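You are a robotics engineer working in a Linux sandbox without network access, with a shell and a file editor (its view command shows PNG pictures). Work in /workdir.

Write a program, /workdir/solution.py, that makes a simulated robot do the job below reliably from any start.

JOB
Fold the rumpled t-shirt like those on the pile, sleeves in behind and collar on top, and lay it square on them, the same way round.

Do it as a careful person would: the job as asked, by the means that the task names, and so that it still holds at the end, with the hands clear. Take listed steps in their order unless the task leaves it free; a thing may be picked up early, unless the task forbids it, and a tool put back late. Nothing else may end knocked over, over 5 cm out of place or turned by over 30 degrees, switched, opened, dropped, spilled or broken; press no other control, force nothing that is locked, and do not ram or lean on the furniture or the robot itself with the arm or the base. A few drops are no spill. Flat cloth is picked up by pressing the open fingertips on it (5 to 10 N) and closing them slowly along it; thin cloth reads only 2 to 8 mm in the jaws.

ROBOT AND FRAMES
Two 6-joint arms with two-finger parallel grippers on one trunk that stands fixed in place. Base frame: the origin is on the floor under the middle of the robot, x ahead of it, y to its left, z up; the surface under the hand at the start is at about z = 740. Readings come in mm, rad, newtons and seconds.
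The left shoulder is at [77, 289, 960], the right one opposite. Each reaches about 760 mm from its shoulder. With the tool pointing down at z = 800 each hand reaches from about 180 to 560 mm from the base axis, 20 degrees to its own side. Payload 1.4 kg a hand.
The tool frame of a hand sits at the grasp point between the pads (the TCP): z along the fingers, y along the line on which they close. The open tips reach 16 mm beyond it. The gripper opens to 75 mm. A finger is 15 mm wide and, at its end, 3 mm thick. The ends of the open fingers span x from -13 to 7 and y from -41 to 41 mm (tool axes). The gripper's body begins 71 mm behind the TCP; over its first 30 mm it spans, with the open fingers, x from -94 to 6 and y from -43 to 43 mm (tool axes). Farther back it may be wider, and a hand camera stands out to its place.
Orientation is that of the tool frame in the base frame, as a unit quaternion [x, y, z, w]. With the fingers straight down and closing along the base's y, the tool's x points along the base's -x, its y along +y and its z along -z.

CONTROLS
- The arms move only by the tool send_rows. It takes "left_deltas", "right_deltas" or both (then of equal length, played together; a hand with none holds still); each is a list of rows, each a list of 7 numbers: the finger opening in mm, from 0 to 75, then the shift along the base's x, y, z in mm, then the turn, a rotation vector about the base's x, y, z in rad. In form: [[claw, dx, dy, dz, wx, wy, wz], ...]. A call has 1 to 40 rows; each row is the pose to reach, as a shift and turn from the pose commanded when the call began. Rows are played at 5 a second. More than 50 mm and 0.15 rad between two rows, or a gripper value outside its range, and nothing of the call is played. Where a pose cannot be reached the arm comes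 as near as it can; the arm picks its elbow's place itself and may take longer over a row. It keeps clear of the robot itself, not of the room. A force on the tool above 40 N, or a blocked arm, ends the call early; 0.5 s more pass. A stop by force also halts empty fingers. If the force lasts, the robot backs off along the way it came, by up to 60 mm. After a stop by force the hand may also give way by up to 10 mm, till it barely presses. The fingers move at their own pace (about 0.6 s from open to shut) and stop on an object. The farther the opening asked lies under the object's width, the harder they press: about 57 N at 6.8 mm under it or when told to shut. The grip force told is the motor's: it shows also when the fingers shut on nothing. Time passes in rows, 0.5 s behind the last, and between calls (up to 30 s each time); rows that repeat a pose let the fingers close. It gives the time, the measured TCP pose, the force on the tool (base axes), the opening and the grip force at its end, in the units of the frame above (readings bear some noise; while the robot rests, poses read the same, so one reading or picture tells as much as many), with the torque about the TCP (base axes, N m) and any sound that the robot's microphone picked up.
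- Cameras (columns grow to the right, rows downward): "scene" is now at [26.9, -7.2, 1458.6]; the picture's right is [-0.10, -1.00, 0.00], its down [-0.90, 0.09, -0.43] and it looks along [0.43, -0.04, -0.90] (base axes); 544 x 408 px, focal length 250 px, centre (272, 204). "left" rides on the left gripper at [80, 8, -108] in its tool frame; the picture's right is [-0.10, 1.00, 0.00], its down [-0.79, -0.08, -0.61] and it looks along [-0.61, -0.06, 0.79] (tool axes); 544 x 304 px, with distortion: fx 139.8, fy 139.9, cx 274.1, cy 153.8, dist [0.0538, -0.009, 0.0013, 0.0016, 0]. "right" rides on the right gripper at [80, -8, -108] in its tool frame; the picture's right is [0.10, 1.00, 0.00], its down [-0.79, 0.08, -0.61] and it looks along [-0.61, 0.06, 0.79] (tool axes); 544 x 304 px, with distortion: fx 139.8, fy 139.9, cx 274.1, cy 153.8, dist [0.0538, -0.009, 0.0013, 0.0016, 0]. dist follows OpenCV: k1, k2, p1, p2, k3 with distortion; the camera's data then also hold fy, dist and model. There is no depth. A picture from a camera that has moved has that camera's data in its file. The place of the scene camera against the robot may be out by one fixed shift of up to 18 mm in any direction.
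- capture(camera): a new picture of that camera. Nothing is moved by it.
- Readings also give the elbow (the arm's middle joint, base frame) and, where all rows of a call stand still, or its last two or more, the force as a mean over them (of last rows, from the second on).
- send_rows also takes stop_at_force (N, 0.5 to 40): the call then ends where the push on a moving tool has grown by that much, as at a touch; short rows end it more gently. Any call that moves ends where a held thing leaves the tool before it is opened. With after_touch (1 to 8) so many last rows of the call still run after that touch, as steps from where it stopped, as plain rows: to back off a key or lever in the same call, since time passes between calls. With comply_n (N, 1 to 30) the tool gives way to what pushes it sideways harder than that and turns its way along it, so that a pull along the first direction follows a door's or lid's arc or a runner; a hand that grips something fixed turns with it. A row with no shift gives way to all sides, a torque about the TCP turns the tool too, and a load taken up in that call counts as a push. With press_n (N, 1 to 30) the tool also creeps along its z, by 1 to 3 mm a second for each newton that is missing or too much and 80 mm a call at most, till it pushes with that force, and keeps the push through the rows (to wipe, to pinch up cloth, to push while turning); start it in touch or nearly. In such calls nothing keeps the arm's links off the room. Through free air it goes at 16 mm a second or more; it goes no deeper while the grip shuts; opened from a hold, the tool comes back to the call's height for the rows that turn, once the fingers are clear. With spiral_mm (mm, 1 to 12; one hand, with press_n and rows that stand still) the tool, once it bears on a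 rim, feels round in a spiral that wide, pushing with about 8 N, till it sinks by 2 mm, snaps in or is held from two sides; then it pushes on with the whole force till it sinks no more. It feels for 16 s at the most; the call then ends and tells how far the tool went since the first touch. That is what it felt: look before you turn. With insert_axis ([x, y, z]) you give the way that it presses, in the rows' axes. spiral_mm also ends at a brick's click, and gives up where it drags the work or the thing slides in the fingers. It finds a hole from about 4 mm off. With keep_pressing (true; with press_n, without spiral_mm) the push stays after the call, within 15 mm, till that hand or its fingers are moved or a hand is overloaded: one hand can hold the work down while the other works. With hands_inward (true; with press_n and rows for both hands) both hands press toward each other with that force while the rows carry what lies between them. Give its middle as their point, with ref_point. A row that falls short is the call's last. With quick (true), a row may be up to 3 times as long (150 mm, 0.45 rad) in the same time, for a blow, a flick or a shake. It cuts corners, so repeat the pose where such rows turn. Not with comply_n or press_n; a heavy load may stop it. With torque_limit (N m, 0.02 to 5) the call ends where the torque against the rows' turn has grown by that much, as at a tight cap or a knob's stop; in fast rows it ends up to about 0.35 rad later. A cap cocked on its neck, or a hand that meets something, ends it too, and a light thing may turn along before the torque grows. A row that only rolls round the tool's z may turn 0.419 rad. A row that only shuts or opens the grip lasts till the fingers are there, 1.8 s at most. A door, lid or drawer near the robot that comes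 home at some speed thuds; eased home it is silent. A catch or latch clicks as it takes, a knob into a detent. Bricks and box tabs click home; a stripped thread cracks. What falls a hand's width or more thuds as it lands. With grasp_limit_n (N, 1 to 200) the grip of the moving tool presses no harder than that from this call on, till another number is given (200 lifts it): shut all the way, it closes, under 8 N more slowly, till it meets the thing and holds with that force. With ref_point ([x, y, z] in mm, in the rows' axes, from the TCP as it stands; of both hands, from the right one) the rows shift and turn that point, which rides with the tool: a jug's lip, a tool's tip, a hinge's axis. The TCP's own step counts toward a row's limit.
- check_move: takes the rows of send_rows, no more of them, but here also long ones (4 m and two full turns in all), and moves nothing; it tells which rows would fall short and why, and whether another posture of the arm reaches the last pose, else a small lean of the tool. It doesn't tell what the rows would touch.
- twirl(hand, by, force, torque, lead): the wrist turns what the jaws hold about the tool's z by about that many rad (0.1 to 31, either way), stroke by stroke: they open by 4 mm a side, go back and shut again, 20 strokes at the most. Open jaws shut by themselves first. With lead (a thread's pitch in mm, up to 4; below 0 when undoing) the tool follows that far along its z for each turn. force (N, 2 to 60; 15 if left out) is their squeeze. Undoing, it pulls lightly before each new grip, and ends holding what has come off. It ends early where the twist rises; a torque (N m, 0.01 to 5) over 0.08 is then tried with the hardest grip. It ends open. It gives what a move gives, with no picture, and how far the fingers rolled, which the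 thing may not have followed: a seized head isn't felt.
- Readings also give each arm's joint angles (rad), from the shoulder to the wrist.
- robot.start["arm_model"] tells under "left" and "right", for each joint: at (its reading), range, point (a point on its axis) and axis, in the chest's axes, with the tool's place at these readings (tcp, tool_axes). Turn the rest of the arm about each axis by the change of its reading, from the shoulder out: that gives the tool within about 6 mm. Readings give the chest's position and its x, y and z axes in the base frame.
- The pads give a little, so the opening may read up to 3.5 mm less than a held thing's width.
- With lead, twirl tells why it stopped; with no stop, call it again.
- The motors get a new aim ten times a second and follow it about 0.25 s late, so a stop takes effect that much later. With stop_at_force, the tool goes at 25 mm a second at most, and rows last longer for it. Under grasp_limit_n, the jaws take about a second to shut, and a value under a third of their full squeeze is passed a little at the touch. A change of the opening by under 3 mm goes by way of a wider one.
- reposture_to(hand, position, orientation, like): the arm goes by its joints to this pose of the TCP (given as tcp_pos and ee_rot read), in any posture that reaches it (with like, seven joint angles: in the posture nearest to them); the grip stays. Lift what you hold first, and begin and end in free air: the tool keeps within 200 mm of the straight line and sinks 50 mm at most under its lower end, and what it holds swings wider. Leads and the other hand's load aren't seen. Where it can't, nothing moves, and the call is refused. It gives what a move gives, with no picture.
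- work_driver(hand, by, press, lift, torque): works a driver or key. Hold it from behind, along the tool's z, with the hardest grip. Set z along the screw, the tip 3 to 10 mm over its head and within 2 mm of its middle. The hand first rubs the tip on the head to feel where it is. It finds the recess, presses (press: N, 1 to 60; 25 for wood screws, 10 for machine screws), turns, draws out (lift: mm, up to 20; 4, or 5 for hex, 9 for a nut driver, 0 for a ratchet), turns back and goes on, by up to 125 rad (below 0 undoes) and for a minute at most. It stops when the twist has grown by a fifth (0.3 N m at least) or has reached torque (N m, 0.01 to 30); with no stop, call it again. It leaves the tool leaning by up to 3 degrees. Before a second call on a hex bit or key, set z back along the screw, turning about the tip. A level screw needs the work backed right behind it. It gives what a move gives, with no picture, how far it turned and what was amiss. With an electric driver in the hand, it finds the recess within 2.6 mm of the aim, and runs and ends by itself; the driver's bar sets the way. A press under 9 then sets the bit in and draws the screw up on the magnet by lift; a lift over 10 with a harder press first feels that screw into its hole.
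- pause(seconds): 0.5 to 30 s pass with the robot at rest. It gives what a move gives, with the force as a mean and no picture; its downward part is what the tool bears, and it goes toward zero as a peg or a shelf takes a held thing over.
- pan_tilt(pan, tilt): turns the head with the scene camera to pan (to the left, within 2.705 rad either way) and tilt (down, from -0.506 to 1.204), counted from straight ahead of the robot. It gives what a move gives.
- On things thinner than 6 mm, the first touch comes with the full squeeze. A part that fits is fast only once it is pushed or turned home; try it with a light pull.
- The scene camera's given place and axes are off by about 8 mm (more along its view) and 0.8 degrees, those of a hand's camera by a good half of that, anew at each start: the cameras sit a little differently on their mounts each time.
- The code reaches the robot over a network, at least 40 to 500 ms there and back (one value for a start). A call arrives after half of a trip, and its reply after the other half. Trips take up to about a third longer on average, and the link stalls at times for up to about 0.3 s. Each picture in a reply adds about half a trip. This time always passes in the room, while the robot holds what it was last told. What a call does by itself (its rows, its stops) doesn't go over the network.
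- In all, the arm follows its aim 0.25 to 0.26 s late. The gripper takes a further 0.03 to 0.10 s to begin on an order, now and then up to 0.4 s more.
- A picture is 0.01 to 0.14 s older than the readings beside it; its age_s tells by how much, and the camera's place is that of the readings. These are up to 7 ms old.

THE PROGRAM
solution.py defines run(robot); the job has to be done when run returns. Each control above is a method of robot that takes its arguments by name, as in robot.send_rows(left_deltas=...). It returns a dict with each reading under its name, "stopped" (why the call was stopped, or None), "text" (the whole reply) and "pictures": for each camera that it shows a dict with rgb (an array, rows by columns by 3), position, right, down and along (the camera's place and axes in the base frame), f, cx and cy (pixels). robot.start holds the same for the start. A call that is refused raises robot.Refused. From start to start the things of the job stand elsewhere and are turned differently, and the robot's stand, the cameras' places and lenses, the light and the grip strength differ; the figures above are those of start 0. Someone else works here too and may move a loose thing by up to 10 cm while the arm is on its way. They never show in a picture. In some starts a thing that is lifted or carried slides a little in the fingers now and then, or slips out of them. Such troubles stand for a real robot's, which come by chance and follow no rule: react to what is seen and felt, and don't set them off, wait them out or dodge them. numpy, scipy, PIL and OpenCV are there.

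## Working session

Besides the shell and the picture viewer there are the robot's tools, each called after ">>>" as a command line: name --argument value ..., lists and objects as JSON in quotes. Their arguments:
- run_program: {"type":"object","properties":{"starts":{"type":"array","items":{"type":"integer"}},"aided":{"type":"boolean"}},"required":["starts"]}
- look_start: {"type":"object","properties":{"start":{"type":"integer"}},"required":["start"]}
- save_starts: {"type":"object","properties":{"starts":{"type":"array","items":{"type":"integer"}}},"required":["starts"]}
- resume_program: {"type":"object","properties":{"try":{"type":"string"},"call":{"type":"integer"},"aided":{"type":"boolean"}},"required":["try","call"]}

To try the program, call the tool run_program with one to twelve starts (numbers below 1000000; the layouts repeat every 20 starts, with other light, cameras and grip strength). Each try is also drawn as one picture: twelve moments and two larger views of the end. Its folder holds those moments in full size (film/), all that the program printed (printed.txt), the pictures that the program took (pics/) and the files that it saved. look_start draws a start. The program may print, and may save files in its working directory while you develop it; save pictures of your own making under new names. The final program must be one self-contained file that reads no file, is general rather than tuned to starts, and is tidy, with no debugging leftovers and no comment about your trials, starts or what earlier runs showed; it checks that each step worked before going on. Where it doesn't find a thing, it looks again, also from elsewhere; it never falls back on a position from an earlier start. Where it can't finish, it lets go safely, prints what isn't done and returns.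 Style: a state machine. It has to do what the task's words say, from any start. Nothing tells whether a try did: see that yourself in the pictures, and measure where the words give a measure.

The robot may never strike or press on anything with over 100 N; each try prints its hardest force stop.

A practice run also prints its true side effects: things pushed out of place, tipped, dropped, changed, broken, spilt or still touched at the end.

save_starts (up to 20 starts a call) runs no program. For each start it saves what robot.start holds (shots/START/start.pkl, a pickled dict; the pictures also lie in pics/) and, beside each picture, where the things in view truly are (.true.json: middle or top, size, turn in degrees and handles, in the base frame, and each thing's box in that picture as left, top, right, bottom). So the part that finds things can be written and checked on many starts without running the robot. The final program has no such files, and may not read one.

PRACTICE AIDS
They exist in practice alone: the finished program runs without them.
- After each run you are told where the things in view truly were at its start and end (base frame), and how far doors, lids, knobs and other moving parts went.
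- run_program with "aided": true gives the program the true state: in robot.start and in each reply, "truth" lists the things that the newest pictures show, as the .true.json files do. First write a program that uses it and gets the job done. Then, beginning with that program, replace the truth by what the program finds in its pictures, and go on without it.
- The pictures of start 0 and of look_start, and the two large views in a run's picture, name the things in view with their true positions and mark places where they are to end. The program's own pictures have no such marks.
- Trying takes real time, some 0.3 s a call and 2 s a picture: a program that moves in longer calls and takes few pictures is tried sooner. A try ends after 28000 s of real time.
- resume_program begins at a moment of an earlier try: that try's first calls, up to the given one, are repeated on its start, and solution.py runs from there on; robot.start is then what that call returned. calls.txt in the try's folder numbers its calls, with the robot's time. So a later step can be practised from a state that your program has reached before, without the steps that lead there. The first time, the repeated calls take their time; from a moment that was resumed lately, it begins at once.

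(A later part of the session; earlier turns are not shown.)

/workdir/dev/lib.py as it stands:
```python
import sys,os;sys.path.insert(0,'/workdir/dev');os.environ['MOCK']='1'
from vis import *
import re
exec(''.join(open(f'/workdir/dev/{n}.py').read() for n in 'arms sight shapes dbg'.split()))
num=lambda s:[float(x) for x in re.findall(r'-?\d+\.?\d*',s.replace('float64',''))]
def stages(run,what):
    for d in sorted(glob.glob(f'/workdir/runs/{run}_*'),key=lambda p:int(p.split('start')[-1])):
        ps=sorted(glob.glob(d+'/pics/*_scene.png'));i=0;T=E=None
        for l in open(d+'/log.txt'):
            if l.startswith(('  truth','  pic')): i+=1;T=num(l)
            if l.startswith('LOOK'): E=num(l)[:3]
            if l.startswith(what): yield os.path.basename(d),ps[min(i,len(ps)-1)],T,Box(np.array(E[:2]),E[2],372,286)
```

```bash
cd /workdir; cat dev/job.py
```

```text
# ---------------------------------------------------------------- skills

class Trouble(Exception):
    """A step did not come out as it should."""


@dataclass
class Pinch:
    spot: np.ndarray
    yaw: float
    opening: float = 60.0
    tilt: float = 0.0
    thickness: float = 1.9  # the least that the jaws must read
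    inward: object = 0.0  # how much farther in to try again


class Skills:
    """Looking, pinching, carrying and pushing; places are given in the scene camera's plan view."""

    def __init__(self, robot):
        self.robot = robot
        self.arms = Arms(robot, robot.pan_tilt(pan=0.0, tilt=1.0))
        self.arms = Bot(robot, self.arms.reading)  # DEV
        self.offsets = Offsets()
        self.mounts = {hand: np.zeros(3) for hand in HANDS}
        self.view = self.pile = self.shirt = None

    def move(self, *steps, **options):
        if not self.arms.move(*steps, **options):
            raise Trouble(self.arms.reading["stopped"] or "an arm fell short")

    def aim_at(self, hand, place, height):
        return at(place - self.offsets.get(hand, place), height)

    def place_of(self, hand):
        return self.arms.tip(hand)[:2] + self.offsets.get(hand, self.arms.tip(hand))

    def span(self):
        return float(np.linalg.norm(self.place_of("left") - self.place_of("right")))

    def shifted(self, hand, by, grip=None):
        return Aim(self.arms.tip(hand) + by, grip=grip, axes=self.arms.turn[hand])

    def holds(self, hand):
        return self.arms.grip[hand] == 0 and self.arms.opening(hand) > 1.3

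    def carry(self, *steps, **options):
        self.move(*steps, **options)
        if not all(self.holds(hand) for hand in HANDS if hand in steps[0]):
            raise Trouble("the shirt slipped from a hand")

    def picture(self, camera="scene"):
        reply = self.robot.capture(camera=camera)
        self.arms.told(camera, reply)  # DEV
        picture = Picture(reply["pictures"][camera])
        if camera in HANDS:
            picture.place += self.arms.felt(camera)[1] @ self.mounts[camera]
        return picture

    def park(self, hands=HANDS):
        self.arms.move({h: Aim([230, 560 * SIDE[h], 1010.0], 0.3 * SIDE[h], 75) for h in hands}, speed=235)
        self.arms.show('park', hands)  # DEV
        for hand in hands:
            if np.linalg.norm(self.arms.felt_tip(hand) - self.arms.tip(hand)) > 20:
                self.arms.adopt(hand)

    def find(self, what, finder):
        """What the finder makes of a view with the arms out of the way; the head is turned if need be."""
        self.park()
        for pan, tilt in ((0.0, 1.0), (-0.3, 0.95), (0.2, 1.1)):
            if pan:
                self.robot.pan_tilt(pan=pan, tilt=tilt)
            self.view = self.picture()
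            if pan:
                self.robot.pan_tilt(pan=0.0, tilt=1.0)
            found = finder(self.view)
            if found is not None:
                return found
        raise Trouble(f"{what} is not in sight")

    def look(self):
        def pile_and_shirt(view):
            pile = find_pile(view, self.shirt)
            shirt = find_shirt(view, pile) if pile else None
            return None if shirt is None else (pile, shirt)

        self.pile, self.shirt = self.find("the pile or the shirt beside it", pile_and_shirt)
        print('LOOK', self.pile.centre, round(self.pile.yaw, 2), 't', self.arms.reading['time_s'])  # DEV

    def things_moved(self):
        """Whether there is cloth now where the last look showed none."""
        before, now = depth_in(self.view.cloth_at(4)), self.picture()
        fresh = (now.plan(now.tint, 4, -1) > -0.15) & (before < -14) & (before > -110)
        print('  moved', fresh.sum() * CELL**2)  # DEV
        return fresh.sum() * CELL**2 > 1500

    def sight_hand(self, hand, picture, tip, learn):
        """The hand's offset as its picture of the shirt tells it."""
        guess = self.offsets.get(hand, tip)
        offset, sureness, match = hand_offset(picture, tip, depth_in(filled(self.shirt)), guess)
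        print('  reg', hand[0], guess, offset, round(match, 2))  # DEV
        if match < 0.75:
            return guess
        if learn:
            self.offsets.add(hand, tip, offset, sureness)
        return offset

    def pinch(self, pinches, press, learn=False, lift=35.0):
        """Pinches the shirt with both hands; gives where each stood when its fingers had shut."""
        arms = self.arms
        places = {h: self.aim_at(h, p.spot, 0)[:2] for h, p in pinches.items()}

        def over(height, hands, wider=None, **step):
            return {**step, **{h: Aim(at(places[h], height),
                                      axes=level_axes(h, at(places[h], 10), pinches[h].yaw, pinches[h].tilt),
                                      grip=None if wider is None else min(75.0, pinches[h].opening + wider)) for h in hands}}

        self.move(over(130, HANDS, 0), over(55, HANDS), speed=235)
        if self.things_moved():
            self.move(over(130, HANDS))
            self.park()
            if self.things_moved():
                raise Trouble("something was moved while the hands were on their way")
            self.move(over(130, HANDS, 0), over(55, HANDS), speed=235)
        for hand in HANDS:
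            tip = arms.felt_tip(hand)
            offset = self.sight_hand(hand, self.picture(hand), tip, learn)
            creep = 8 * arms.turn[hand][:2, 2]  # leaning fingers go on this far as they press
            places[hand] = pinches[hand].spot - offset - (tip - arms.tip(hand))[:2] - creep
        empty, caught = HANDS, {}
        for attempt in range(3):
            arms.move(over(40, empty, 12 * attempt), over(15, empty), speed=80)
            arms.show('press', empty)  # DEV
            self.shut_on_cloth(empty, press + 4 * attempt)
            arms.show('closed', empty)  # DEV
            caught.update({hand: self.place_of(hand) for hand in empty})
            self.move(over(lift, HANDS), speed=90)
            arms.show('up', empty)  # DEV
            empty = [hand for hand in HANDS if arms.opening(hand) < max(1.5, (1, 0.85, 0)[attempt] * pinches[hand].thickness)]
            if not empty:
                return caught
            arms.move(over(22, HANDS), over(22, empty, 12), speed=120)
            for hand in empty:
                places[hand] = places[hand] + pinches[hand].inward
        self.let_go()
        raise Trouble("the fingers caught too little cloth")

    def shut_on_cloth(self, hands, press):
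        shut = {hand: Aim(grip=0) for hand in hands}
        if not self.arms.move({"rows": 10, **{hand: Aim() for hand in hands}}, {"rows": 8, **shut},
                              press_n=press, insert_axis=[0, 0, -1]):
            self.move(shut)
        for hand in hands:
            self.arms.adopt(hand)

    def draw_out(self, hands, span):
        """Lifts the cloth clear of the table and lays it out toward the robot, beside the pile."""
        middle = max(0.0, self.pile.corners()[:, 1].max() + 330)

        def step(x, height, span=span, **more):
            tips = within_reach({h: at([x, middle + SIDE[h] * span / 2], height) for h in hands})
            return {**more, **{h: Aim(tips[h], 0.0) for h in hands}}

        self.carry(step(560, 250, min(span, 400)), step(540, 500, min(span, 420)), step(560, 725), step(630, 720, speed=150))
        self.arms.show('top')  # DEV
        self.carry(step(710, 630), step(760, 530), step(780, 475), step(690, 440), step(500, 300), step(370, 140),
                   step(300, 45), step(285, 22, speed=120), speed=210)

    def shake(self, direction):
        """Shakes the hanging shirt, so that a sleeve that lies on its upper edge drops."""
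        jerks = [[*(out * direction), up] for out, up in ((50, 0), (-40, 0), (50, 0), (-40, -40), (0, 25), (0, -40), (0, 0), (0, 0))]
        pose = self.arms.row(HANDS)
        self.arms.send([{h: (tip + jerk, axes, grip) for h, (tip, axes, grip) in pose.items()} for jerk in jerks], quick=True)

    def let_go(self, hands=HANDS, sweep=None):
        """Opens the fingers just off the cloth and draws them out of it, each hand sideways by its sweep."""
        sweep = sweep or dict.fromkeys(hands, (0, 0))
        self.arms.move({h: Aim(grip=24) for h in hands},
                       {"speed": 110, **{h: self.shifted(h, [*sweep[h], 13]) for h in hands}},
                       {h: self.shifted(h, [*sweep[h], 65], 60) for h in hands})

    def push_pile(self, stroke):
        """Slides the pile with the straight edge of the right hand's shut fingers, just clear of the table."""
        def step(share, gap, height, speed=110.0):
            place, facing = stroke.finger(self.pile, share, gap)
            tip = self.aim_at("right", place, height)
            return {"speed": speed, "right": Aim(tip, within_roll("right", tip, facing), 4)}

        print('STROKE', stroke.side, int(stroke.ahead), round(stroke.slant, 2), int(stroke.way), '->', stroke.pile_after(self.pile).centre, round(stroke.pile_after(self.pile).yaw, 2))  # DEV
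        if stroke.lack_of_room(self.pile).max() > 60:
            raise Trouble("the pile's side is out of reach")
        height = 19 if stroke.side > 0 else 14  # an arm that draws in sags more
        if self.arms.move(step(0, 45, 150, 235), step(0, 45, 55, 200), step(0, 40, height, 70)):
            self.arms.show('push0', ['right'])  # DEV
            height = np.clip(height + TABLE_Z + 11 - self.arms.felt_tip("right")[2], 8, height)
            self.arms.move(step(0, 32, height), *[step(share, -4 if stroke.side > 0 else -10, height) for share in np.linspace(0, 1, 7)])
            self.arms.show('push1', ['right'])  # DEV
            back = 30 * toward(stroke.finger(self.pile, 1, 0)[1])
            back[0] = max(back[0], 240 - self.arms.tip("right")[0])
            self.arms.move({"right": Aim(self.arms.tip("right") + [*back, 10])})
            self.pile = stroke.pile_after(self.pile)
        self.arms.move({"right": Aim(self.arms.tip("right") + [10, 0, 140])})


# ---------------------------------------------------------------- the job

HALVED_YAW = -1.32  # the shirt folded once lies with its collar to the right, where both hands reach its near side
WORK_Y, WORK_YAW = -338.0, -1.0  # both hands reach over the pile when it stands so
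FOLD_LINE = 139.0  # from the shirt's middle to where its sides are folded in
MAX_SETBACKS = 4


class Laying:
    """How the hands lay the hanging shirt on the pile, in the pile's frame; each view of the result corrects it."""

    def __init__(self, halved):
        self.print_aim = 10 + 0.5 * (halved.print_ahead - 149)  # centres a longer or shorter shirt on the pile
        self.along = -108 - 0.35 * halved.print_ahead  # where the left hand ends
        self.inward = 16.0  # how far in from the near edge the hands end
        self.turn = 0.0
        self.lag = 15.0  # how far the far side is laid behind the near one
        self.wider = np.array([12.0, 11.0])  # how much farther out the far edge is to lie, at the fold and at the shoulder

    def errors(self, packet):
        """How far the packet lies too far ahead, and as much of its turn as the hands may take back."""
        ahead = 0.0 if packet.shift is None else packet.shift[0] + 0.25 * packet.shear - self.print_aim
        return ahead, self.turn - np.clip(self.turn - (packet.collar + 1) / 320, -0.07, 0.055)

    def fault(self, packet):
        """By how many mm the worst of the packet's measures is out of bounds."""
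        ahead, turned = self.errors(packet)
        return max(np.abs(packet.far - 1).max() - 11, packet.beyond.max() - 14, packet.shoulder - 180,
                   abs(packet.shear) - 19, abs(ahead) - 8, 320 * abs(turned) - 13)

    def correct(self, packet):
        ahead, turned = self.errors(packet)
        shear, shoulder = packet.shear + 200 * turned, packet.shoulder + 130 * turned - ahead
        self.along = np.clip(self.along - np.clip(ahead, -35, 35), -215, -125)
        self.inward = min(self.inward + 0.7 * np.clip(packet.beyond[3] - 6, 0, 20), 34)
        self.turn -= turned
        self.lag = np.clip(self.lag + max(shoulder - 168, 0.8 * (shear - np.clip(shear, -6, 8))), -5, 55)
        self.wider -= 0.7 * np.clip(packet.far - [1, 1 + 180 * turned], -35, 35)


class Job(Skills):
    """Each state is a method that does one step, checks it and gives the next state."""

    def __init__(self, robot):
        super().__init__(robot)
        self.home = None  # where the pile belongs, while it stands elsewhere
        self.halved = None
        self.taut = None  # how far apart the hands hold the shirt taut
        self.laid = False
        self.setbacks = 0

    def survey(self):
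        self.look()
        for hand in HANDS:
            self.mounts[hand] += mount_error(self.picture(hand), hand, *self.arms.felt(hand))
        print('mounts', self.mounts)  # DEV
        return self.spread

    def spread(self):
        """Lifts the shirt by the corners of its hem and draws it out flat toward the robot."""
        spots = hem_spots(self.view, self.shirt)
        if spots is None:
            raise Trouble("the hem's corners do not show")
        self.pinch({h: Pinch(p, bearing(h, p), inward=10 * unit(self.shirt.mean(axis=0) - p)) for h, p in spots.items()},
                   press=7, learn=True)
        self.draw_out(HANDS, 446)
        self.let_go()
        sights = {h: (self.picture(h), self.arms.felt_tip(h)) for h in HANDS}
        self.arms.move({h: self.shifted(h, [10, 0, 70]) for h in HANDS})
        self.look()
        for hand, sight in sights.items():
            self.sight_hand(hand, *sight, learn=True)
        return self.take_seams

    def take_seams(self):
        """Lifts the spread shirt by both seams, where its fold is to be."""
        spots = waist_spots(self.view, self.shirt)
        if spots is None:
            raise Trouble("the shirt does not lie spread")
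        caught = self.pinch({"left": Pinch(spots["left"], 0.0), "right": Pinch(spots["right"], 0.3)}, press=7)
        middle = (self.arms.tip("left") + self.arms.tip("right"))[:2] / 2
        self.taut = np.linalg.norm(caught["left"] - caught["right"]) + 18
        self.carry({h: Aim(at(middle + [0, SIDE[h] * self.taut / 2], 415), 0.15 - 0.15 * SIDE[h]) for h in HANDS}, speed=200)
        return self.halve

    def halve(self):
        """Lays the hanging shirt down folded once, the hem's half underneath; laying it twice draws out its pleats."""
        end = Box(np.array([255.0, 266.0]), HALVED_YAW - 0.08, 0, 0)

        def both(rest, height, tilt=0.0, **step):
            yaw = HALVED_YAW - 0.01 + 0.1 * rest / 455
            near = end.point(rest, -50 * max(0.0, (rest - 180) / 275) ** 2)
            left, right = within_reach({"left": at(near + self.taut * across(toward(yaw)), height),
                                        "right": at(near, height)}).values()
            # the left wrist rolls so that it does not prop the collar's half up, yet keeps its body off the cloth
            left_yaw = bearing("left", left) - np.interp(height, [100, 280, 400], [1.5, 1.75, 1.35])
            right_yaw = max(yaw + 0.3, bearing("right", right) - 1.6)
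            return {**step, "left": Aim(left, left_yaw),
                    "right": Aim(right, axes=tool_axes(right_yaw, tilt, 1.75)) if tilt else Aim(right, right_yaw)}

        for lift in ([], [both(80, 80, 0.65), both(210, 230, 0.45)]):
            self.carry(*lift, both(330, 420), both(455, 400, speed=150), {"rows": 2}, speed=200)
            self.arms.show('hang')  # DEV
            print('hang span', self.taut)  # DEV
            self.carry(both(440, 355), both(385, 295), both(280, 255, 0.3), both(165, 180, 0.45), both(68, 92, 0.6),
                       both(22, 46, 0.65), both(0, 22, 0.65, speed=100))
            self.picture(); print('LAY', 'ab'[bool(lift)], *[np.int_(self.arms.felt_tip(h)) for h in HANDS], int(self.taut))  # DEV
        self.let_go()
        self.arms.move({"left": self.shifted("left", [10, 0, 65]), "right": self.shifted("right", [20, -110, 20])})
        self.move({"right": Aim([300, -100, 950], -0.3)})
        self.look()
        return self.fetch_pile

    def fetch_pile(self):
        """Slides and turns the pile to where both hands reach over it."""
        for _ in range(6):
            self.halved = find_halved(self.view, self.shirt, HALVED_YAW)
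            if self.halved is None:
                raise Trouble("the shirt does not lie folded once")
            self.home = self.home or self.pile
            goal = replace(self.home, centre=np.array([np.clip(self.home.centre[0] + 30, 490, 540), WORK_Y]), yaw=WORK_YAW)
            if np.all(np.abs([*(self.pile.centre - goal.centre), wrap(self.pile.yaw - goal.yaw)]) < [45, 36, 0.17]):
                return self.take_up
            self.push_pile(plan_stroke(self.pile, goal))
            self.look()
        raise Trouble("the pile does not come within reach")

    def take_up(self):
        """Lifts both layers by the line where the near side folds in, at the fold and at the shoulder."""
        fold, away = self.halved.fold, across(toward(HALVED_YAW))
        ahead = 277 - np.clip(1.5 * (self.halved.print_ahead - 155), 0, 25)  # the hem's layer must reach this far
        aside = np.clip(0.7 * (self.halved.collar_tip[1] + NECK_HALF), -14, 16)
        self.pinch({"left": Pinch(fold.point(24, 6 + 0.3 * aside - FOLD_LINE), fold.yaw, opening=66, tilt=0.55, thickness=2.6),
                    "right": Pinch(fold.point(ahead, aside - 9 - FOLD_LINE), fold.yaw, opening=75, tilt=0.08,
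                                   thickness=4.7, inward=-14 * toward(fold.yaw))}, press=11, lift=70)
        self.carry(*[{h: Aim(at(self.arms.tip(h)[:2] + out * away, height)) for h in HANDS}
                     for out, height in ((60, 250), (100, 490))])
        self.taut = self.span() + 8
        self.shake(away)
        pile = find_pile(self.picture())
        print('REFIND', pile and (pile.centre - self.pile.centre, round(pile.yaw - self.pile.yaw, 2)))  # DEV
        if pile and np.linalg.norm(pile.centre - self.pile.centre) > 25:
            self.pile = pile
        return self.lay_on_pile

    def lay_on_pile(self):
        """Trails the far side out over the pile and comes back over it, so that both sides end up behind.

        The hands let go only once the camera shows the shirt square on the pile; else they lift it and lay it anew.
        """
        yaw, laying = self.pile.yaw, Laying(self.halved)

        def both(out, height, skew=0.0, **step):
            low = height < 100
            frame = Box(self.pile.point(0, 100 * laying.turn), yaw + laying.turn, 0, 0)
            along = laying.along + (laying.lag if low else -laying.lag) / 2
            places = {"left": frame.point(along, out - FOLD_LINE + skew - 3),
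                      "right": frame.point(along + self.taut, out - FOLD_LINE - skew + 12)}
            tips = {h: self.aim_at(h, places[h], PILE_HEIGHT + height - 3 * (h == "right")) for h in HANDS}
            left, right = within_reach(tips).values()
            return {**step, "left": Aim(left, axes=leaning_axes("left", left, yaw, yaw + 0.15, 0.8)) if low else Aim(left, yaw),
                    "right": Aim(right, axes=leaning_axes("right", right, yaw, yaw + 1.4, 1.05 if low else 0.6))}

        self.carry(both(25, 510), {"rows": 2}, speed=170)
        for leeway in (0, 0, 4, 7, math.inf):
            self.arms.show('hang')  # DEV
            high = 252 + np.clip(2.2 * laying.wider.mean() - laying.inward, -70, 70)
            skew = np.clip(laying.wider[0] - laying.wider[1], -30, 30)
            self.carry(both(25, 460), both(115, 325, skew / 2), both(365, high, skew), speed=200)
            self.carry(both(232, 232), both(10 + laying.inward, 40, speed=170), both(laying.inward, 26, speed=100), speed=200)
            self.arms.show('laid')  # DEV
            packet = find_packet(self.picture(), self.pile)
            if packet is None:
                raise Trouble("the shirt does not show on the pile")
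            print('PACKET', packet, 'with', round(laying.along), round(laying.inward), laying.wider, round(laying.turn, 3), round(laying.lag))  # DEV
            if laying.fault(packet) < leeway:
                break
            laying.correct(packet)
            self.carry(both(60, 200), both(100, 400), both(25, 510), {"rows": 2})
        out = -across(toward(yaw))
        self.let_go(sweep={h: out * np.clip((self.arms.tip(h)[0] - 278) / -out[0], 0, 40) for h in HANDS})
        self.laid = True
        self.picture('left'); self.picture('right')  # DEV
        self.arms.move({h: self.shifted(h, [20, 10, 70]) for h in HANDS}, {"left": Aim([330, 0, 980], -0.5)})
        return self.inspect

    def inspect(self):
        packet = self.find("the pile", lambda view: find_packet(view, self.pile))
        print('FINAL', packet)  # DEV
        print(f"The shirt lies on the pile, its collar {abs(packet.collar)} mm off the middle "
              f"and at most {max(packet.beyond.max(), 0):.0f} mm over the edges in view.")
        if packet.shift is None or max(*np.abs(packet.shift) - 10, *np.abs(packet.far), *packet.beyond, abs(packet.collar)) > 25:
            print("Not done: it does not lie neatly.")
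        return self.return_pile

    def return_pile(self):
        """Slides the pile back to where it stood."""
        stack = find_stack(self.view, self.pile) if self.laid else self.pile
        middle, twist = stack.local(self.pile.centre), self.pile.yaw - stack.yaw
        goal = replace(self.home, centre=self.home.centre - [4, 11], yaw=self.home.yaw - 0.05)  # the lowest shirt lags
        for _ in range(6):
            if np.linalg.norm(self.pile.centre - goal.centre) < 35 and abs(wrap(self.pile.yaw - goal.yaw)) < 0.33:
                self.home = None
                return None if self.laid else self.take_stock
            self.push_pile(plan_stroke(self.pile, goal))
            if self.laid:
                stack = self.find("the pile", lambda view: find_stack(view, self.pile))
                self.pile = replace(self.pile, centre=stack.point(*middle), yaw=stack.yaw + twist)
            else:
                self.look()
            print('STACK', self.pile.centre, round(self.pile.yaw, 2), int(stack.length), int(stack.width), 'home', self.home.centre, round(self.home.yaw, 2))  # DEV
        raise Trouble("the pile does not go back to its place")

    def after_setback(self, state):
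        """The state to go on with when this one has failed."""
        self.setbacks += 1
        if state == self.give_up:
            return None
        if self.setbacks <= 2 and state in (self.halve, self.lay_on_pile) and all(map(self.holds, HANDS)):
            return state
        return self.put_down if self.setbacks <= MAX_SETBACKS + 2 else self.give_up

    def put_down(self):
        """Frees the empty hands, lays out what the others still hold, and lets go."""
        holding = [hand for hand in HANDS if self.holds(hand)]
        empty = [hand for hand in HANDS if hand not in holding]
        if empty:
            self.arms.move({h: Aim(grip=60) for h in empty},
                           {h: Aim(np.maximum(self.arms.tip(h), at([260, -600], 200))) for h in empty})
            self.park(empty)
        if holding:
            if self.setbacks <= MAX_SETBACKS + 1:
                self.draw_out(holding, 0.0 if empty else self.span())
            self.let_go(holding)
        return self.inspect if self.laid else self.take_stock

    def take_stock(self):
        """Goes on from the way the shirt lies now."""
        self.look()
        if self.setbacks <= MAX_SETBACKS and find_halved(self.view, self.shirt, HALVED_YAW):
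            return self.fetch_pile
        if self.home:
            return self.return_pile
        if self.setbacks > MAX_SETBACKS:
            return self.give_up
        return self.take_seams if waist_spots(self.view, self.shirt) else self.spread

    def give_up(self):
        if not self.laid:
            print("Not done: the shirt is not folded and laid on the pile.")
        if self.home:
            print("Not done: the pile is not back in its place.")
        self.arms.move({h: Aim(grip=75) for h in HANDS})
        self.park()


def run(robot):
    variant(robot)  # DEV
    job = Job(robot)
    state = job.survey
    while state:
        try:
            state = state()
        except (Trouble, robot.Refused) as trouble:
            print('FAIL', state.__name__, trouble)  # DEV
            print(f"{state.__name__}: {trouble}")
            state = job.after_setback(state)
```

```bash
cd /workdir; cat dev/arms.py; cat dev/t_tilt.py; ls runs | tail -12; ls runs/* | tail -20
```

```text
import math
import re
from dataclasses import dataclass, replace
from itertools import product

import cv2
import numpy as np
from scipy.ndimage import gaussian_filter1d, map_coordinates, maximum_filter1d
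from scipy.optimize import least_squares
from scipy.spatial.transform import Rotation

HANDS = ("left", "right")
SIDE = {"left": 1.0, "right": -1.0}
TABLE_Z = 740.0

# ---------------------------------------------------------------- arms

SHOULDER_Z = 960.0
UPPER_ARM, FOREARM, FOREARM_BEND = 264.0, 252.24, 0.2402
ARM_LENGTH = 775.0
TIP = np.array([-3.0, 0.0, 16.0])  # middle of the fingertips in the tool frame
JOINT_RANGE = np.array([[-2.58, 3.02], [-1.535, 2.059], [0.40, 3.054],
                        [-1.535, 1.535], [0.035, 3.106], [-2.059, 2.059]])


def unit(v):
    v = np.asarray(v, float)
    return v / max(np.linalg.norm(v), 1e-9)


def heading(v):
    return math.atan2(v[1], v[0])


def toward(angle):
    return np.array([math.cos(angle), math.sin(angle)])


def wrap(angle):
    return (angle + math.pi) % (2 * math.pi) - math.pi


def at(xy, height):
    """The point at this height over the table."""
    return np.array([xy[0], xy[1], TABLE_Z + height])


def spin(vector):
    return cv2.Rodrigues(np.asarray(vector, float))[0]


def spin_of(matrix):
    return Rotation.from_matrix(matrix).as_rotvec()


def arm_foot(hand):
    return np.array([60.0, 300.0 * SIDE[hand]])


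def bearing(hand, point):
    return heading(np.asarray(point[:2]) - arm_foot(hand))


def tool_axes(yaw, tilt=0.0, lean=0.0):
    """Fingers down and turned by yaw, their tips then raised by tilt toward the heading lean."""
    c, s = math.cos(yaw), math.sin(yaw)
    upright = np.array([[-c, -s, 0], [-s, c, 0], [0, 0, -1.0]])
    return spin([tilt * math.sin(lean), -tilt * math.cos(lean), 0]) @ upright


def yaw_of(axes):
    tilt, lean = math.acos(np.clip(-axes[2, 2], -1, 1)), heading(axes[:, 2])
    return heading(-spin([-tilt * math.sin(lean), tilt * math.cos(lean), 0]) @ axes[:, 0])


def joint_angles(hand, tip, axes):
    """Inverse kinematics; out of reach, the elbow's angle runs on under its range."""
    x, z = axes[:, 0], axes[:, 2]
    wrist = tip - 182.3 * z - 41.0 * x - [*arm_foot(hand), SHOULDER_Z]
    swing = heading(wrist)
    out = np.array([math.cos(swing), math.sin(swing), 0])
    pitch = math.atan2(-z[2], z @ out)
    r = wrist @ out - 20 - 74 * math.cos(pitch)
    h = wrist[2] + 74 * math.sin(pitch)
    beyond = max(0.0, math.hypot(r, h) - (UPPER_ARM + FOREARM - 0.01))
    d = max(math.hypot(r, h) - beyond, 20.0)
    shoulder = math.pi / 2 - math.atan2(h, r) - math.acos((UPPER_ARM**2 + d * d - FOREARM**2) / (2 * UPPER_ARM * d))
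    elbow = FOREARM_BEND + math.acos((d * d - UPPER_ARM**2 - FOREARM**2) / (2 * UPPER_ARM * FOREARM))
    unrolled = -math.sin(pitch) * out - [0, 0, math.cos(pitch)]
    roll = math.atan2(-unrolled @ axes[:, 1], unrolled @ x)
    aside = math.asin(np.clip(z[1] * out[0] - z[0] * out[1], -1, 1))
    return np.array([-SIDE[hand] * swing, shoulder, elbow - beyond / 100, pitch - shoulder - elbow + math.pi / 2,
                     math.pi / 2 + SIDE[hand] * aside, -SIDE[hand] * roll])


def slack(hand, tip, axes):
    """How far the arm is from the ends of its joints, the roll aside; under 0 it cannot take the pose."""
    q = joint_angles(hand, tip, axes)
    room = np.minimum(q - JOINT_RANGE[:, 0], JOINT_RANGE[:, 1] - q)
    return min(room[0], room[1], room[2] / 3, room[3], room[4])


def least_tilt(hand, tip, axes_for, tilts, wanted=0.15):
    """The first of the tilts that leaves the wanted slack, else the one that leaves most."""
    rooms = []
    for i, tilt in enumerate(tilts):
        rooms.append(slack(hand, tip, axes_for(tilt)))
        if rooms[-1] >= wanted:
            return tilt if i == 0 else float(np.interp(wanted, rooms[-2:], tilts[i - 1:i + 1]))
    return tilts[int(np.argmax(rooms))]


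def within_roll(hand, tip, yaw):
    """The nearest yaw that the wrist can roll to."""
    return bearing(hand, tip) + float(np.clip(wrap(yaw - bearing(hand, tip)), -1.85, 1.85))


def easy_axes(hand, tip, yaw):
    """The tool as upright as the arm comfortably allows, leaning in the plane of the arm."""
    yaw = within_roll(hand, tip, yaw)
    radius = np.linalg.norm(tip[:2] - arm_foot(hand))
    lean = bearing(hand, tip)
    for _ in range(3):
        lean = bearing(hand, tip) + math.asin(41.0 * math.sin(yaw - lean) / max(radius, 60.0))
    least = min(np.interp(tip[2], [950, 1100, 1300, 1410, 1540], [0, 0.6, 1.5, 2.0, 2.3]), (radius - 100) / 110)
    tilts = -np.arange(0, 0.5, 0.08) if radius < 300 and tip[2] < 900 else np.arange(least, least + 1.6, 0.08)
    return tool_axes(yaw, least_tilt(hand, tip, lambda t: tool_axes(yaw, t, lean), tilts), lean)


def leaning_axes(hand, tip, yaw, lean, least=0.0):
    """The tool leaning as nearly toward the heading lean as the arm allows."""
    for share in np.linspace(1, 0.2, 5):
        way = bearing(hand, tip) + share * wrap(lean - bearing(hand, tip))
        axes = tool_axes(yaw, least_tilt(hand, tip, lambda t: tool_axes(yaw, t, way), np.arange(least, 1.7, 0.08)), way)
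        if slack(hand, tip, axes) > 0.1 and abs(joint_angles(hand, tip, axes)[5]) < 1.9:
            return axes
    return easy_axes(hand, tip, yaw)


def level_axes(hand, tip, yaw, least=0.0):
    """The tool as upright as the arm allows with both fingertips at one height."""
    yaw = within_roll(hand, tip, yaw)
    way = 1.0 if math.cos(yaw - bearing(hand, tip)) >= 0 else -1.0
    tilt = least_tilt(hand, tip, lambda t: tool_axes(yaw, t, yaw), way * np.arange(least, 0.81, 0.08))
    return tool_axes(yaw, tilt, yaw)


def within_reach(tips):
    """The hands' raised fingertips, drawn toward the robot together as far as the arms' length asks."""
    beyond = max(np.linalg.norm(tip - [*arm_foot(hand), SHOULDER_Z]) for hand, tip in tips.items()) - ARM_LENGTH
    if beyond <= 0 or next(iter(tips.values()))[0] <= 250:
        return tips
    return within_reach({hand: tip - [beyond + 1, 0, 0] for hand, tip in tips.items()})


@dataclass
class Aim:
    """Where a hand is to go; what is None stays as it is."""
    tip: object = None
    yaw: float = None
    grip: float = None
    axes: object = None


class Arms:
    """Moves both hands by their fingertips and keeps track of what was commanded."""

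    def __init__(self, robot, reading):
        self.robot, self.reading = robot, reading
        self.tcp, self.turn, self.grip = {}, {}, {}
        for hand in HANDS:
            self.adopt(hand)
            self.grip[hand] = 0.0 if self.opening(hand) < 12 else min(75.0, self.opening(hand))

    def felt(self, hand):
        return np.array(self.reading[hand + "_tcp_pos"]), Rotation.from_quat(self.reading[hand + "_ee_rot"]).as_matrix()

    def adopt(self, hand):
        self.tcp[hand], self.turn[hand] = self.felt(hand)

    def tip(self, hand):
        return self.tcp[hand] + self.turn[hand] @ TIP

    def felt_tip(self, hand):
        tcp, axes = self.felt(hand)
        return tcp + axes @ TIP

    def opening(self, hand):
        return self.reading[hand + "_opening"]

    def row(self, hands):
        return {h: (self.tip(h), self.turn[h], self.grip[h]) for h in hands}

    @staticmethod
    def leg(hand, start, aim):
        """The way from a (tip, axes, grip) to an aim, as a function of the share gone."""
        tip0, axes0, grip0 = start
        grip1 = grip0 if aim.grip is None else aim.grip
        if aim.tip is None and aim.yaw is None and aim.axes is None:
            return lambda t: (tip0, axes0, grip0 + t * (grip1 - grip0))
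        tip1 = tip0 if aim.tip is None else np.asarray(aim.tip, float)
        yaw0 = yaw_of(axes0)
        yaw1 = yaw_of(aim.axes) if aim.axes is not None else yaw0 if aim.yaw is None else aim.yaw
        yaw0, yaw1 = (bearing(hand, p) + wrap(y - bearing(hand, p)) for p, y in ((tip0, yaw0), (tip1, yaw1)))
        off0 = spin_of(axes0 @ easy_axes(hand, tip0, yaw0).T)
        off1 = np.zeros(3) if aim.axes is None else spin_of(aim.axes @ easy_axes(hand, tip1, yaw1).T)

        def pose(t):
            tip = tip0 + t * (tip1 - tip0)
            easy, off = easy_axes(hand, tip, yaw0 + t * (yaw1 - yaw0)), off0 + t * (off1 - off0)
            share = least_tilt(hand, tip, lambda k: spin(k * off) @ easy, np.linspace(1, 0, 6), wanted=0.03)
            return tip, spin(share * off) @ easy, grip0 + t * (grip1 - grip0)

        return pose

    def plan(self, steps, speed):
        """Rows that lead through the steps, evenly paced and within the limits of a row."""
        hands = [h for h in HANDS if any(h in step for step in steps)]
        rows = [self.row(hands)]
        shares = np.linspace(0, 1, 13)
        for step in steps:
            legs = {h: self.leg(h, rows[-1][h], step.get(h, Aim())) for h in hands}
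            cost = np.full(len(shares) - 1, step.get("rows", 1) / (len(shares) - 1))
            for hand, leg in legs.items():
                poses = [leg(t) for t in shares]
                joints = np.array([joint_angles(hand, *pose[:2]) for pose in poses])
                for i, (a, b) in enumerate(zip(poses, poses[1:])):
                    cost[i] = max(cost[i], np.linalg.norm(b[0] - a[0]) / (0.2 * step.get("speed", speed)),
                                  np.linalg.norm(spin_of(b[1] @ a[1].T)) / 0.135,
                                  np.abs(joints[i + 1] - joints[i]).max() / 0.3)
            total = np.concatenate([[0], np.cumsum(cost)])
            for t in np.interp(np.linspace(0, total[-1], math.ceil(total[-1] - 1e-6) + 1)[1:], total, shares):
                rows += self.split(rows[-1], {h: leg(t) for h, leg in legs.items()})
        return rows[1:]

    @staticmethod
    def split(a, b):
        """Row b, led up to by more rows if it lies too far from row a."""
        turns = {h: spin_of(b[h][1] @ a[h][1].T) for h in a}
        n = max(math.ceil(max(np.linalg.norm(turns[h]) / 0.148, np.linalg.norm(b[h][0] - a[h][0]) / 47, 1)) for h in a)
        return [{h: (a[h][0] + k / n * (b[h][0] - a[h][0]), spin(k / n * turns[h]) @ a[h][1], b[h][2]) for h in a}
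                for k in range(1, n + 1)]

    def send(self, rows, **options):
        """Gives how many rows were played; none count if the call was stopped or a hand stayed far from its aim."""
        deltas = {h + "_deltas": [[float(v) for v in (grip, *(tip - axes @ TIP - self.tcp[h]),
                                                      *spin_of(axes @ self.turn[h].T))]
                                  for tip, axes, grip in (row[h] for row in rows)] for h in rows[0]}
        self.reading = self.robot.send_rows(**deltas, **options)
        short = dict(re.findall(r"(left|right) hand out of reach.*?row (\d+)", self.reading["text"]))
        played = min([len(rows), *map(int, short.values())])  # a row that falls short is the call's last
        for hand, (tip, axes, grip) in rows[played - 1].items():
            self.tcp[hand], self.turn[hand] = tip - axes @ TIP, axes
            if self.reading["stopped"] or np.linalg.norm(self.felt_tip(hand) - tip) > (12 if hand in short else 90):
                self.adopt(hand)
            if not self.reading["stopped"]:
                self.grip[hand] = grip
        arrived = all(np.linalg.norm(self.tip(h) - tip) < 50 for h, (tip, _, _) in rows[played - 1].items())
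        return played if arrived and not self.reading["stopped"] else 0

    def nearest(self, rows):
        gaps = [sum(np.linalg.norm(tip - self.felt_tip(h)) + abs(grip - self.opening(h)) for h, (tip, _, grip) in row.items())
                for row in rows]
        return int(np.argmin(gaps))

    def move(self, *steps, speed=220.0, **options):
        """Goes through the steps, each a dict of an Aim per hand and maybe its own "speed" or least "rows".

        Tells whether the hands got there. A plain move that the controller breaks off is taken up again.
        """
        rows, refusals = self.plan(steps, speed), 0
        while rows:
            rows[:1] = self.split(self.row(rows[0]), rows[0])
            try:
                played = self.send(rows[:40], **options)
                if not played:
                    return False
            except self.robot.Refused as refusal:
                print('  NOTE refused', refusal, options)  # DEV
                self.reading = {**self.robot.pause(seconds=0.5), "stopped": str(refusal)}
                for hand in rows[0]:
                    self.adopt(hand)
                played, refusals = self.nearest(rows[:40]), refusals + 1
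                if options or refusals > 2:
                    return False
            rows = rows[played:]
        return True
from lib import *
import inspect
src=open('/workdir/dev/sight.py').read();src=src[src.index('def hand_offset'):]
exec(src.replace('def hand_offset','def ho').replace('return fit.x[:2], sureness','return fit.x, np.linalg.inv(fit.jac.T @ fit.jac)').replace('away < 230','away < 420').replace('0.04, 0.04, 0.04','0.06, 0.06, 0.06'))
CAM=np.array([[0.10,1.0,0.0],[-0.79,0.08,-0.61],[-0.61,0.06,0.79]]).T;u,_,v=np.linalg.svd(CAM);CAM=u@v
rows=[]
for run in sys.argv[1:]:
  for d in sorted(glob.glob(f'/workdir/runs/{run}_*'),key=lambda p:int(p.split('start')[-1])):
    ps=sorted(glob.glob(d+'/pics/*_scene.png'));i=0;H=None;ups=[];pr=[]
    for l in open(d+'/log.txt'):
        if l.startswith(('  truth','  pic')): i+=1
        if l.startswith('mounts'): M=np.array(num(l)[3:6])
        if l.startswith('halved'): H=num(l);hp=ps[i];ups=[];pr=[]
        if l.startswith('  reg r'): g=np.array(num(l)[:2])
        if l.startswith('up r'): ups.append(num(l)[9])
        if l.startswith('closed r'): pr.append(np.int_(num(l))[[0,1,2,6,7,8]])
    if not H or not ups: continue
    rp=[p for p in sorted(glob.glob(d+'/pics/*_right.png')) if p>hp][0]
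    view=Picture(load(hp));shirt=find_shirt(view,find_pile(view));pic=Picture(load(rp));axes=pic.axes@CAM.T;tip=pic.place-axes@[80,-8,-108]+axes@TIP;pic.place+=axes@M
    p,cov,m=ho(pic,tip,depth_in(filled(shirt)),g)
    if len(p)<6: continue
    true=spin(p[3:])@axes;k=int(d.split('start')[-1]);x=axes[:,0]
    rows.append((k%20,k,'felt %5.1f fit %5.1f sd %.1f true %5.1f | pitch %5.1f yaw %5.1f m %.2f'%(np.degrees(axes[2,1]),np.degrees(true[2,1]-axes[2,1]),np.degrees(np.sqrt(x@cov[3:,3:]@x)),np.degrees(true[2,1]),np.degrees(true[2,0]),np.degrees(p[5]),m),ups,str(pr[0])))
for r in sorted(rows): print(*r)
043_start160
043_start161
043_start162
043_start163
043_start164
043_start165
043_start166
043_start167
043_start168
043_start169
043_start170
043_start171
film.png
pics
printed.txt
solution.py

runs/043_start170:
calls.txt
film
film.png
pics
printed.txt
solution.py

runs/043_start171:
calls.txt
film
film.png
pics
printed.txt
solution.py
```

```bash
cd /workdir; cat dev/shapes.py
```

```text
class Offsets:
    """Learns, from the hand cameras, how far a hand lies in the scene camera's plan view from where it is read."""

    SPREAD = np.array([20, 20] + [0.015] * 4 + [4, 4, 5, 5] * 2)  # the camera's shift and skew, each arm's own errors

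    def __init__(self):
        self.sightings, self.errors = [], np.zeros(len(self.SPREAD))

    def effects(self, hand, point):
        out = toward(bearing(hand, point))
        arm = np.column_stack([np.eye(2), out, across(out)])
        skew = np.kron(np.eye(2), np.asarray(point[:2]) - [450, 0])
        return np.hstack([np.eye(2), skew, *(arm * (h == hand) for h in HANDS)]) * self.SPREAD

    def add(self, hand, point, offset, sureness):
        weight = np.linalg.inv(np.linalg.inv(sureness) + 5.0**2 * np.eye(2))
        self.sightings.append((self.effects(hand, point), offset, weight))
        for _ in range(20):
            normal, pull = np.eye(len(self.errors)), np.zeros(len(self.errors))
            for effects, seen, weight in self.sightings:
                miss = seen - effects @ self.errors
                trusted = weight / (1 + miss @ weight @ miss / 4)
                normal += effects.T @ trusted @ effects
                pull += effects.T @ trusted @ seen
            self.errors = np.linalg.solve(normal, pull)

    def get(self, hand, point):
        return self.effects(hand, point) @ self.errors


# ---------------------------------------------------------------- shapes

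SHIRT_WIDTH, NECK_HALF = 478.0, 74.0
PILE_WIDTH, PILE_LENGTH, PILE_HEIGHT = 286.0, 372.0, 39.0
PACKET_HEIGHT = PILE_HEIGHT + 26
PRINT_BACK = 43.0  # how far the print of a folded shirt lies behind its middle


@dataclass
class Box:
    """A rectangle on the table; its length lies along the heading yaw."""
    centre: np.ndarray
    yaw: float
    length: float
    width: float

    def point(self, ahead, left):
        return self.centre + ahead * toward(self.yaw) + left * across(toward(self.yaw))

    def local(self, points):
        return (points - self.centre) @ np.array([toward(self.yaw), across(toward(self.yaw))]).T

    def corners(self, margin=0.0):
        return np.array([self.point(a * (self.length / 2 + margin), b * (self.width / 2 + margin))
                         for a, b in ((1, 1), (-1, 1), (-1, -1), (1, -1))])


def fit_box(outline, yaw):
    """The rectangle that runs along most of an outline, its length nearest to the heading yaw."""
    turned = math.radians(cv2.minAreaRect(np.float32(outline))[2])
    yaw += wrap(4 * (turned - yaw)) / 4
    rough = Box(outline.mean(axis=0), yaw, 0, 0)
    low, high = np.percentile(rough.local(outline), [7, 93], axis=0)

    def misses(p):
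        return (np.abs(Box(p[:2], *p[2:]).local(outline)) - p[3:] / 2).max(axis=1)

    p = least_squares(misses, [*rough.point(*(low + high) / 2), yaw, *(high - low)],
                      loss="cauchy", f_scale=6.0, x_scale=[1, 1, 0.005, 1, 1]).x
    return Box(p[:2], *p[2:])


def evenly(outline):
    """The outline with a point for each mm."""
    closed = gaussian_filter1d(outline, 1.0, axis=0, mode="wrap")[[*range(len(outline)), 0]]
    way = np.concatenate([[0], np.cumsum(np.linalg.norm(np.diff(closed, axis=0), axis=1))])
    return np.column_stack([np.interp(np.arange(way[-1]), way, c) for c in closed.T])


def fit_line(points):
    """A point on the line, its direction from the first point to the last, and how far the points stray."""
    middle = points.mean(axis=0)
    direction = np.linalg.svd(points - middle, full_matrices=False)[2][0]
    direction *= np.sign(direction @ (points[-1] - points[0]))
    return middle, direction, float(np.std((points - middle) @ across(direction)))


def crossing(p, d, q, e):
    return p + d * ((q - p) @ across(e)) / (d @ across(e))


@dataclass
class Side:
    """A side of the shirt: its hem corner and the directions up the side seam and into the cloth."""
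    corner: np.ndarray
    up: np.ndarray
    inward: np.ndarray
    stray: float
    beyond: np.ndarray  # the outline from the corner on, up the seam and round the sleeve


def find_sides(outline):
    """The square corners of an outline from which a straight edge as long as a side seam starts, straightest first."""
    line, sides = evenly(outline), []
    before, after = line - np.roll(line, 35, 0), np.roll(line, -35, 0) - line
    bend = np.arctan2(np.sum(across(before) * after, axis=1), np.sum(before * after, axis=1))
    for i in np.flatnonzero((bend > 1.0) & (bend == maximum_filter1d(bend, 71, mode="wrap"))):
        for way in (1, -1):
            path = line[(i + way * np.arange(len(line))) % len(line)]
            hem, foot, seam = fit_line(path[-8:-50:-1]), fit_line(path[8:80]), fit_line(path[10:310])
            if abs(hem[1] @ foot[1]) < 0.45:
                sides.append(Side(crossing(*hem[:2], *foot[:2]), seam[1], way * across(seam[1]), seam[2], path))
    return sorted(sides, key=lambda side: side.stray)


def find_print(picture, height, within):
    """The middle of the orange block printed on the chest, if it shows inside this outline."""
    ink = np.clip(-picture.plan(picture.tint, height), 0, 1) * (depth_in(filled(within)) > 8)
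    blurred = cv2.GaussianBlur(np.float32(ink), (0, 0), 15 / CELL)
    if blurred.max() < 0.27:
        return None
    near = np.linalg.norm(PLAN - PLAN.reshape(-1, 2)[blurred.argmax()], axis=2) < 50
    block = np.clip(ink - 0.8 * blurred.max(), 0, 0.4 * blurred.max()) * near
    return np.average(PLAN.reshape(-1, 2), axis=0, weights=block.ravel())


def footprint(picture, height):
    """The plan view of what stands this high, free of what its height adds in a slanting view."""
    both = picture.cloth_at(height - 5) & picture.cloth_at(5)
    return cv2.morphologyEx(np.uint8(both), cv2.MORPH_OPEN, disc(6)) > 0


def find_pile(picture, shirt=None):
    """The top shirt of the pile, heading toward its collar; the loose shirt's outline helps where the two touch."""
    found = outlines(footprint(picture, PILE_HEIGHT), 50000)
    if shirt is not None:
        found += outlines(footprint(picture, PILE_HEIGHT) & (depth_in(filled(shirt)) < -10), 50000)
    for outline in found:
        box = max((fit_box(outline, yaw) for yaw in (0, math.pi / 2)), key=lambda b: b.length)
        beyond = (np.abs(box.local(outline)) - [box.length / 2, box.width / 2]).max()
        if abs(box.length - 342) > 30 or abs(box.width - 275) > 30 or beyond > 30:
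            continue
        middle = find_print(picture, PILE_HEIGHT, box.corners(-30))
        if middle is not None:
            yaw = wrap(box.yaw + math.pi * (box.local(middle)[0] > 0))
            return Box(middle + PRINT_BACK * toward(yaw), yaw, PILE_LENGTH, PILE_WIDTH)
    return None


def find_shirt(picture, pile):
    """The outline of the cloth that lies beside the pile."""
    corners = pile.corners(20)
    shadows = hit(picture.place, np.array([at(c, PILE_HEIGHT) for c in corners]) - picture.place, 4)
    hidden = filled(cv2.convexHull(np.float32([*corners, *shadows]))[:, 0])
    found = outlines(picture.cloth_at(4) & ~hidden, 15000)
    return found[0] if found else None


def way_out(depth, start, direction):
    """How far it is from a point in a shape to its edge."""
    return float(np.argmax(sample(depth, start + np.arange(600)[:, None] * direction) < 0))


def rear_edge(depth, inside, yaw, half_width):
    """The straight edge behind a point in a shape, as a frame that heads into the shape, and how far it strays."""
    starts = [Box(inside, yaw, 0, 0).point(0, left) for left in np.linspace(-half_width, half_width, 17)]
    middle, along, stray = fit_line(np.array([p - way_out(depth, p, -toward(yaw)) * toward(yaw) for p in starts]))
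    return Box(middle, heading(-across(along)), 0, 0), stray


def hem_spots(picture, shirt):
    """Where to pinch the two corners of the hem: the foot of the straightest seam and the corner a hem's length on."""
    chest = find_print(picture, 4, shirt)
    sides = [side for side in find_sides(shirt) if chest is None or np.linalg.norm(side.corner - chest) > 380]
    for side, other in product([side for side in sides if side.stray < 15] or sides[:1], sides):
        hem_length = np.argmin(np.linalg.norm(side.beyond[::-1] - other.corner, axis=1))
        if abs(hem_length - SHIRT_WIDTH) < 60 and abs(side.corner[1] - other.corner[1]) > 220:
            spots = [s.beyond[0] + 32 * unit(s.beyond[40] + s.beyond[-40] - 2 * s.beyond[0]) for s in (side, other)]
            return dict(zip(HANDS, sorted(spots, key=lambda p: -p[1])))
    return None


def waist_spots(picture, shirt):
    """Where to pinch the two seams of a shirt spread with its hem toward the robot, to fold it to the pile's length."""
    depth = depth_in(filled(shirt))
    near = shirt[shirt[:, 0] < shirt[:, 0].min() + 250]
    hem, stray = rear_edge(depth, (near.min(axis=0) + near.max(axis=0)) / 2, 0.0, 175)
    hull = cv2.convexHull(np.float32(shirt - [15, 0]))
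    chest = cv2.intersectConvexConvex(hull, np.float32(Box(hem.point(425, 0), hem.yaw, 140, 220).corners()))[1]
    middle = None if chest is None else find_print(picture, 4, chest[:, 0])
    ahead = 282 + (0 if middle is None else np.clip(0.7 * (hem.local(middle)[0] - 425), -25, 15))
    waist, left = hem.point(ahead, 0), across(toward(hem.yaw))
    seams = {hand: way_out(depth, waist, SIDE[hand] * left) for hand in HANDS}
    print('waist', hem.centre, round(hem.yaw, 2), round(stray, 1), seams, int(ahead), None if middle is None else hem.local(middle))  # DEV
    flat = min(seams.values()) > 160 and 380 < sum(seams.values()) < 580 and hem.local(shirt)[:, 0].max() > 430
    if not flat or stray > 15 or abs(hem.yaw) > 0.3:
        return None
    return {h: hem.point(ahead + 8 * SIDE[h], SIDE[h] * (min(seams[h], SHIRT_WIDTH / 2) - 22)) for h in HANDS}


@dataclass
class Halved:
    """A shirt folded once, print up: a frame on its fold behind the print, and two places in that frame."""
    fold: Box
    collar_tip: np.ndarray  # the right one
    print_ahead: float


def find_halved(picture, shirt, yaw):
    depth, middle = depth_in(filled(shirt)), find_print(picture, 8, shirt)
    if middle is None:
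        return None
    fold, stray = rear_edge(depth, middle - 40 * toward(yaw), yaw, 130)
    ahead, left = fold.local(middle)
    fold.centre = fold.point(0, left)
    edge = fold.local(shirt)
    edge = edge[np.abs(edge[:, 1] + NECK_HALF) < 64]
    if stray > 10 or abs(wrap(fold.yaw - yaw)) > 0.3 or abs(edge[:, 0].max(initial=0) - PILE_LENGTH) > 60:
        return None
    collar_tip = edge[edge[:, 0] > edge[:, 0].max() - 4].mean(axis=0)
    print('halved', fold.centre, round(fold.yaw, 2), 'stray', round(stray, 1), 'print', int(ahead), 'collar', collar_tip + [0, 74], 0, 0)  # DEV
    return Halved(fold, collar_tip, ahead)


@dataclass
class Packet:
    """How the folded shirt lies on the pile, in the pile's frame."""
    far: np.ndarray  # how far its left edge lies beyond the pile's, near the fold and near the shoulder
    beyond: np.ndarray  # how far anything lies beyond the pile's collar end, left side, fold and right side
    collar: float  # how far its collar lies to the left of the middle
    shift: np.ndarray  # of its print from that of the shirt below, None if it does not show
    shoulder: float  # how far ahead its left shoulder reaches
    shear: float  # how far the left tip of its collar lies ahead of the right one


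def stack_outline(picture, near):
    found = outlines(footprint(picture, PACKET_HEIGHT), 30000)
    return min(found, key=lambda outline: np.linalg.norm(outline.mean(axis=0) - near), default=None)


def find_packet(picture, pile):
    outline = stack_outline(picture, pile.centre)
    if outline is None:
        return None
    middle = find_print(picture, PACKET_HEIGHT, Box(pile.point(-PRINT_BACK, 0), pile.yaw, 220, 220).corners())
    edge, half = pile.local(outline), np.array([pile.length, pile.width]) / 2
    far = [np.mean([edge[np.abs(edge[:, 0] - ahead - step) < 5, 1].max(initial=0) for step in (-25, 0, 25)])
           for ahead in (-110, 80)]

    def front(left):
        return edge[np.abs(edge[:, 1] - left) < 4, 0].max(initial=0)

    def neck_depth(left):
        return sum(front(left + 70 * side) - front(left + 40 * side) for side in (1, -1))

    collar = max(range(-50, 51, 2), key=neck_depth)
    left_tip, right_tip = (max(front(collar + side * out) for out in (68, 76)) for side in (1, -1))
    return Packet(far=far - half[1], beyond=np.ravel([edge.max(axis=0) - half, -edge.min(axis=0) - half]), collar=collar,
                  shift=None if middle is None else pile.local(middle) + [PRINT_BACK, 0],
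                  shoulder=edge[edge[:, 1] > 108, 0].max(initial=0), shear=np.clip(left_tip - right_tip, -30, 30))


def find_stack(picture, expected):
    """The pile with the folded shirt on it, as a frame at the middle of that shirt's print."""
    outline = stack_outline(picture, expected.centre)
    if outline is None:
        return None
    box = fit_box(outline, expected.yaw)
    middle = find_print(picture, PACKET_HEIGHT, box.corners(-25))
    return replace(box, centre=box.point(-35, 0) if middle is None else middle)


# ---------------------------------------------------------------- sliding the pile

PILE_GYRATION = 18800.0  # mm²: a push that passes the middle at a distance d bends its way by d / this per mm


@dataclass
class Stroke:
    """A push on the pile's left (1) or right (-1) side, so far ahead of its middle and so far off square."""
    side: int
    ahead: float
    slant: float
    way: float

    def pile_after(self, pile, share=1.0):
        push = self.slant - self.side * math.pi / 2
        turn = across([self.ahead, self.side * pile.width / 2]) @ toward(push) * self.way * share / PILE_GYRATION
        chord = self.way * share * np.sinc(turn / 2 / math.pi)
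        return replace(pile, centre=pile.centre + chord * toward(pile.yaw + push + turn / 2), yaw=pile.yaw + turn)

    def finger(self, pile, share, gap):
        """Where the finger is, gap off the pile's side, and the heading that this side faces."""
        pile = self.pile_after(pile, share)
        return pile.point(self.ahead, self.side * (pile.width / 2 + gap)), pile.yaw + self.side * math.pi / 2

    def lack_of_room(self, pile):
        """By how much the finger would come too near to the robot, and too far from it."""
        path = np.array([self.finger(pile, share, gap)[0] for share, gap in ((0, 40), (0.35, 0), (0.7, 0), (1, 10))])
        away = np.linalg.norm(path - arm_foot("right"), axis=1)
        return np.maximum([255 - path[:, 0].min(), 235 - away.min(), (away.max() - (550 if self.side > 0 else 600)) / 2], 0)


def plan_stroke(pile, goal):
    """The first of the one or two strokes that bring the pile nearest to the goal."""
    def misses(p, sides):
        moved, lacks = pile, []
        for stroke in (Stroke(side, *p[3 * i:3 * i + 3]) for i, side in enumerate(sides)):
            lacks += [*stroke.lack_of_room(moved), 0.02 * stroke.ahead, 25 * stroke.slant, 0.03 * stroke.way]
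            moved = stroke.pile_after(moved)
        return np.array([*(moved.centre - goal.centre), 150 * wrap(moved.yaw - goal.yaw), *lacks])

    plans = []
    for sides in ((1,), (-1,), (1, -1), (-1, 1)):
        limits = [[-160, -0.42, 5] * len(sides), [140, 0.42, 330] * len(sides)]
        if len(sides) == 2 and sides[0] * pile.local(goal.centre)[1] > 0:
            limits[1][2] = 70
        fit = least_squares(misses, [0, 0, 50] * len(sides), bounds=limits, x_scale=[50, 0.2, 50] * len(sides),
                            args=(sides,), max_nfev=40)
        plans.append((np.linalg.norm(fit.fun) + 14 * len(sides), Stroke(sides[0], *fit.x[:3])))
    return min(plans, key=lambda plan: plan[0])[1]
```

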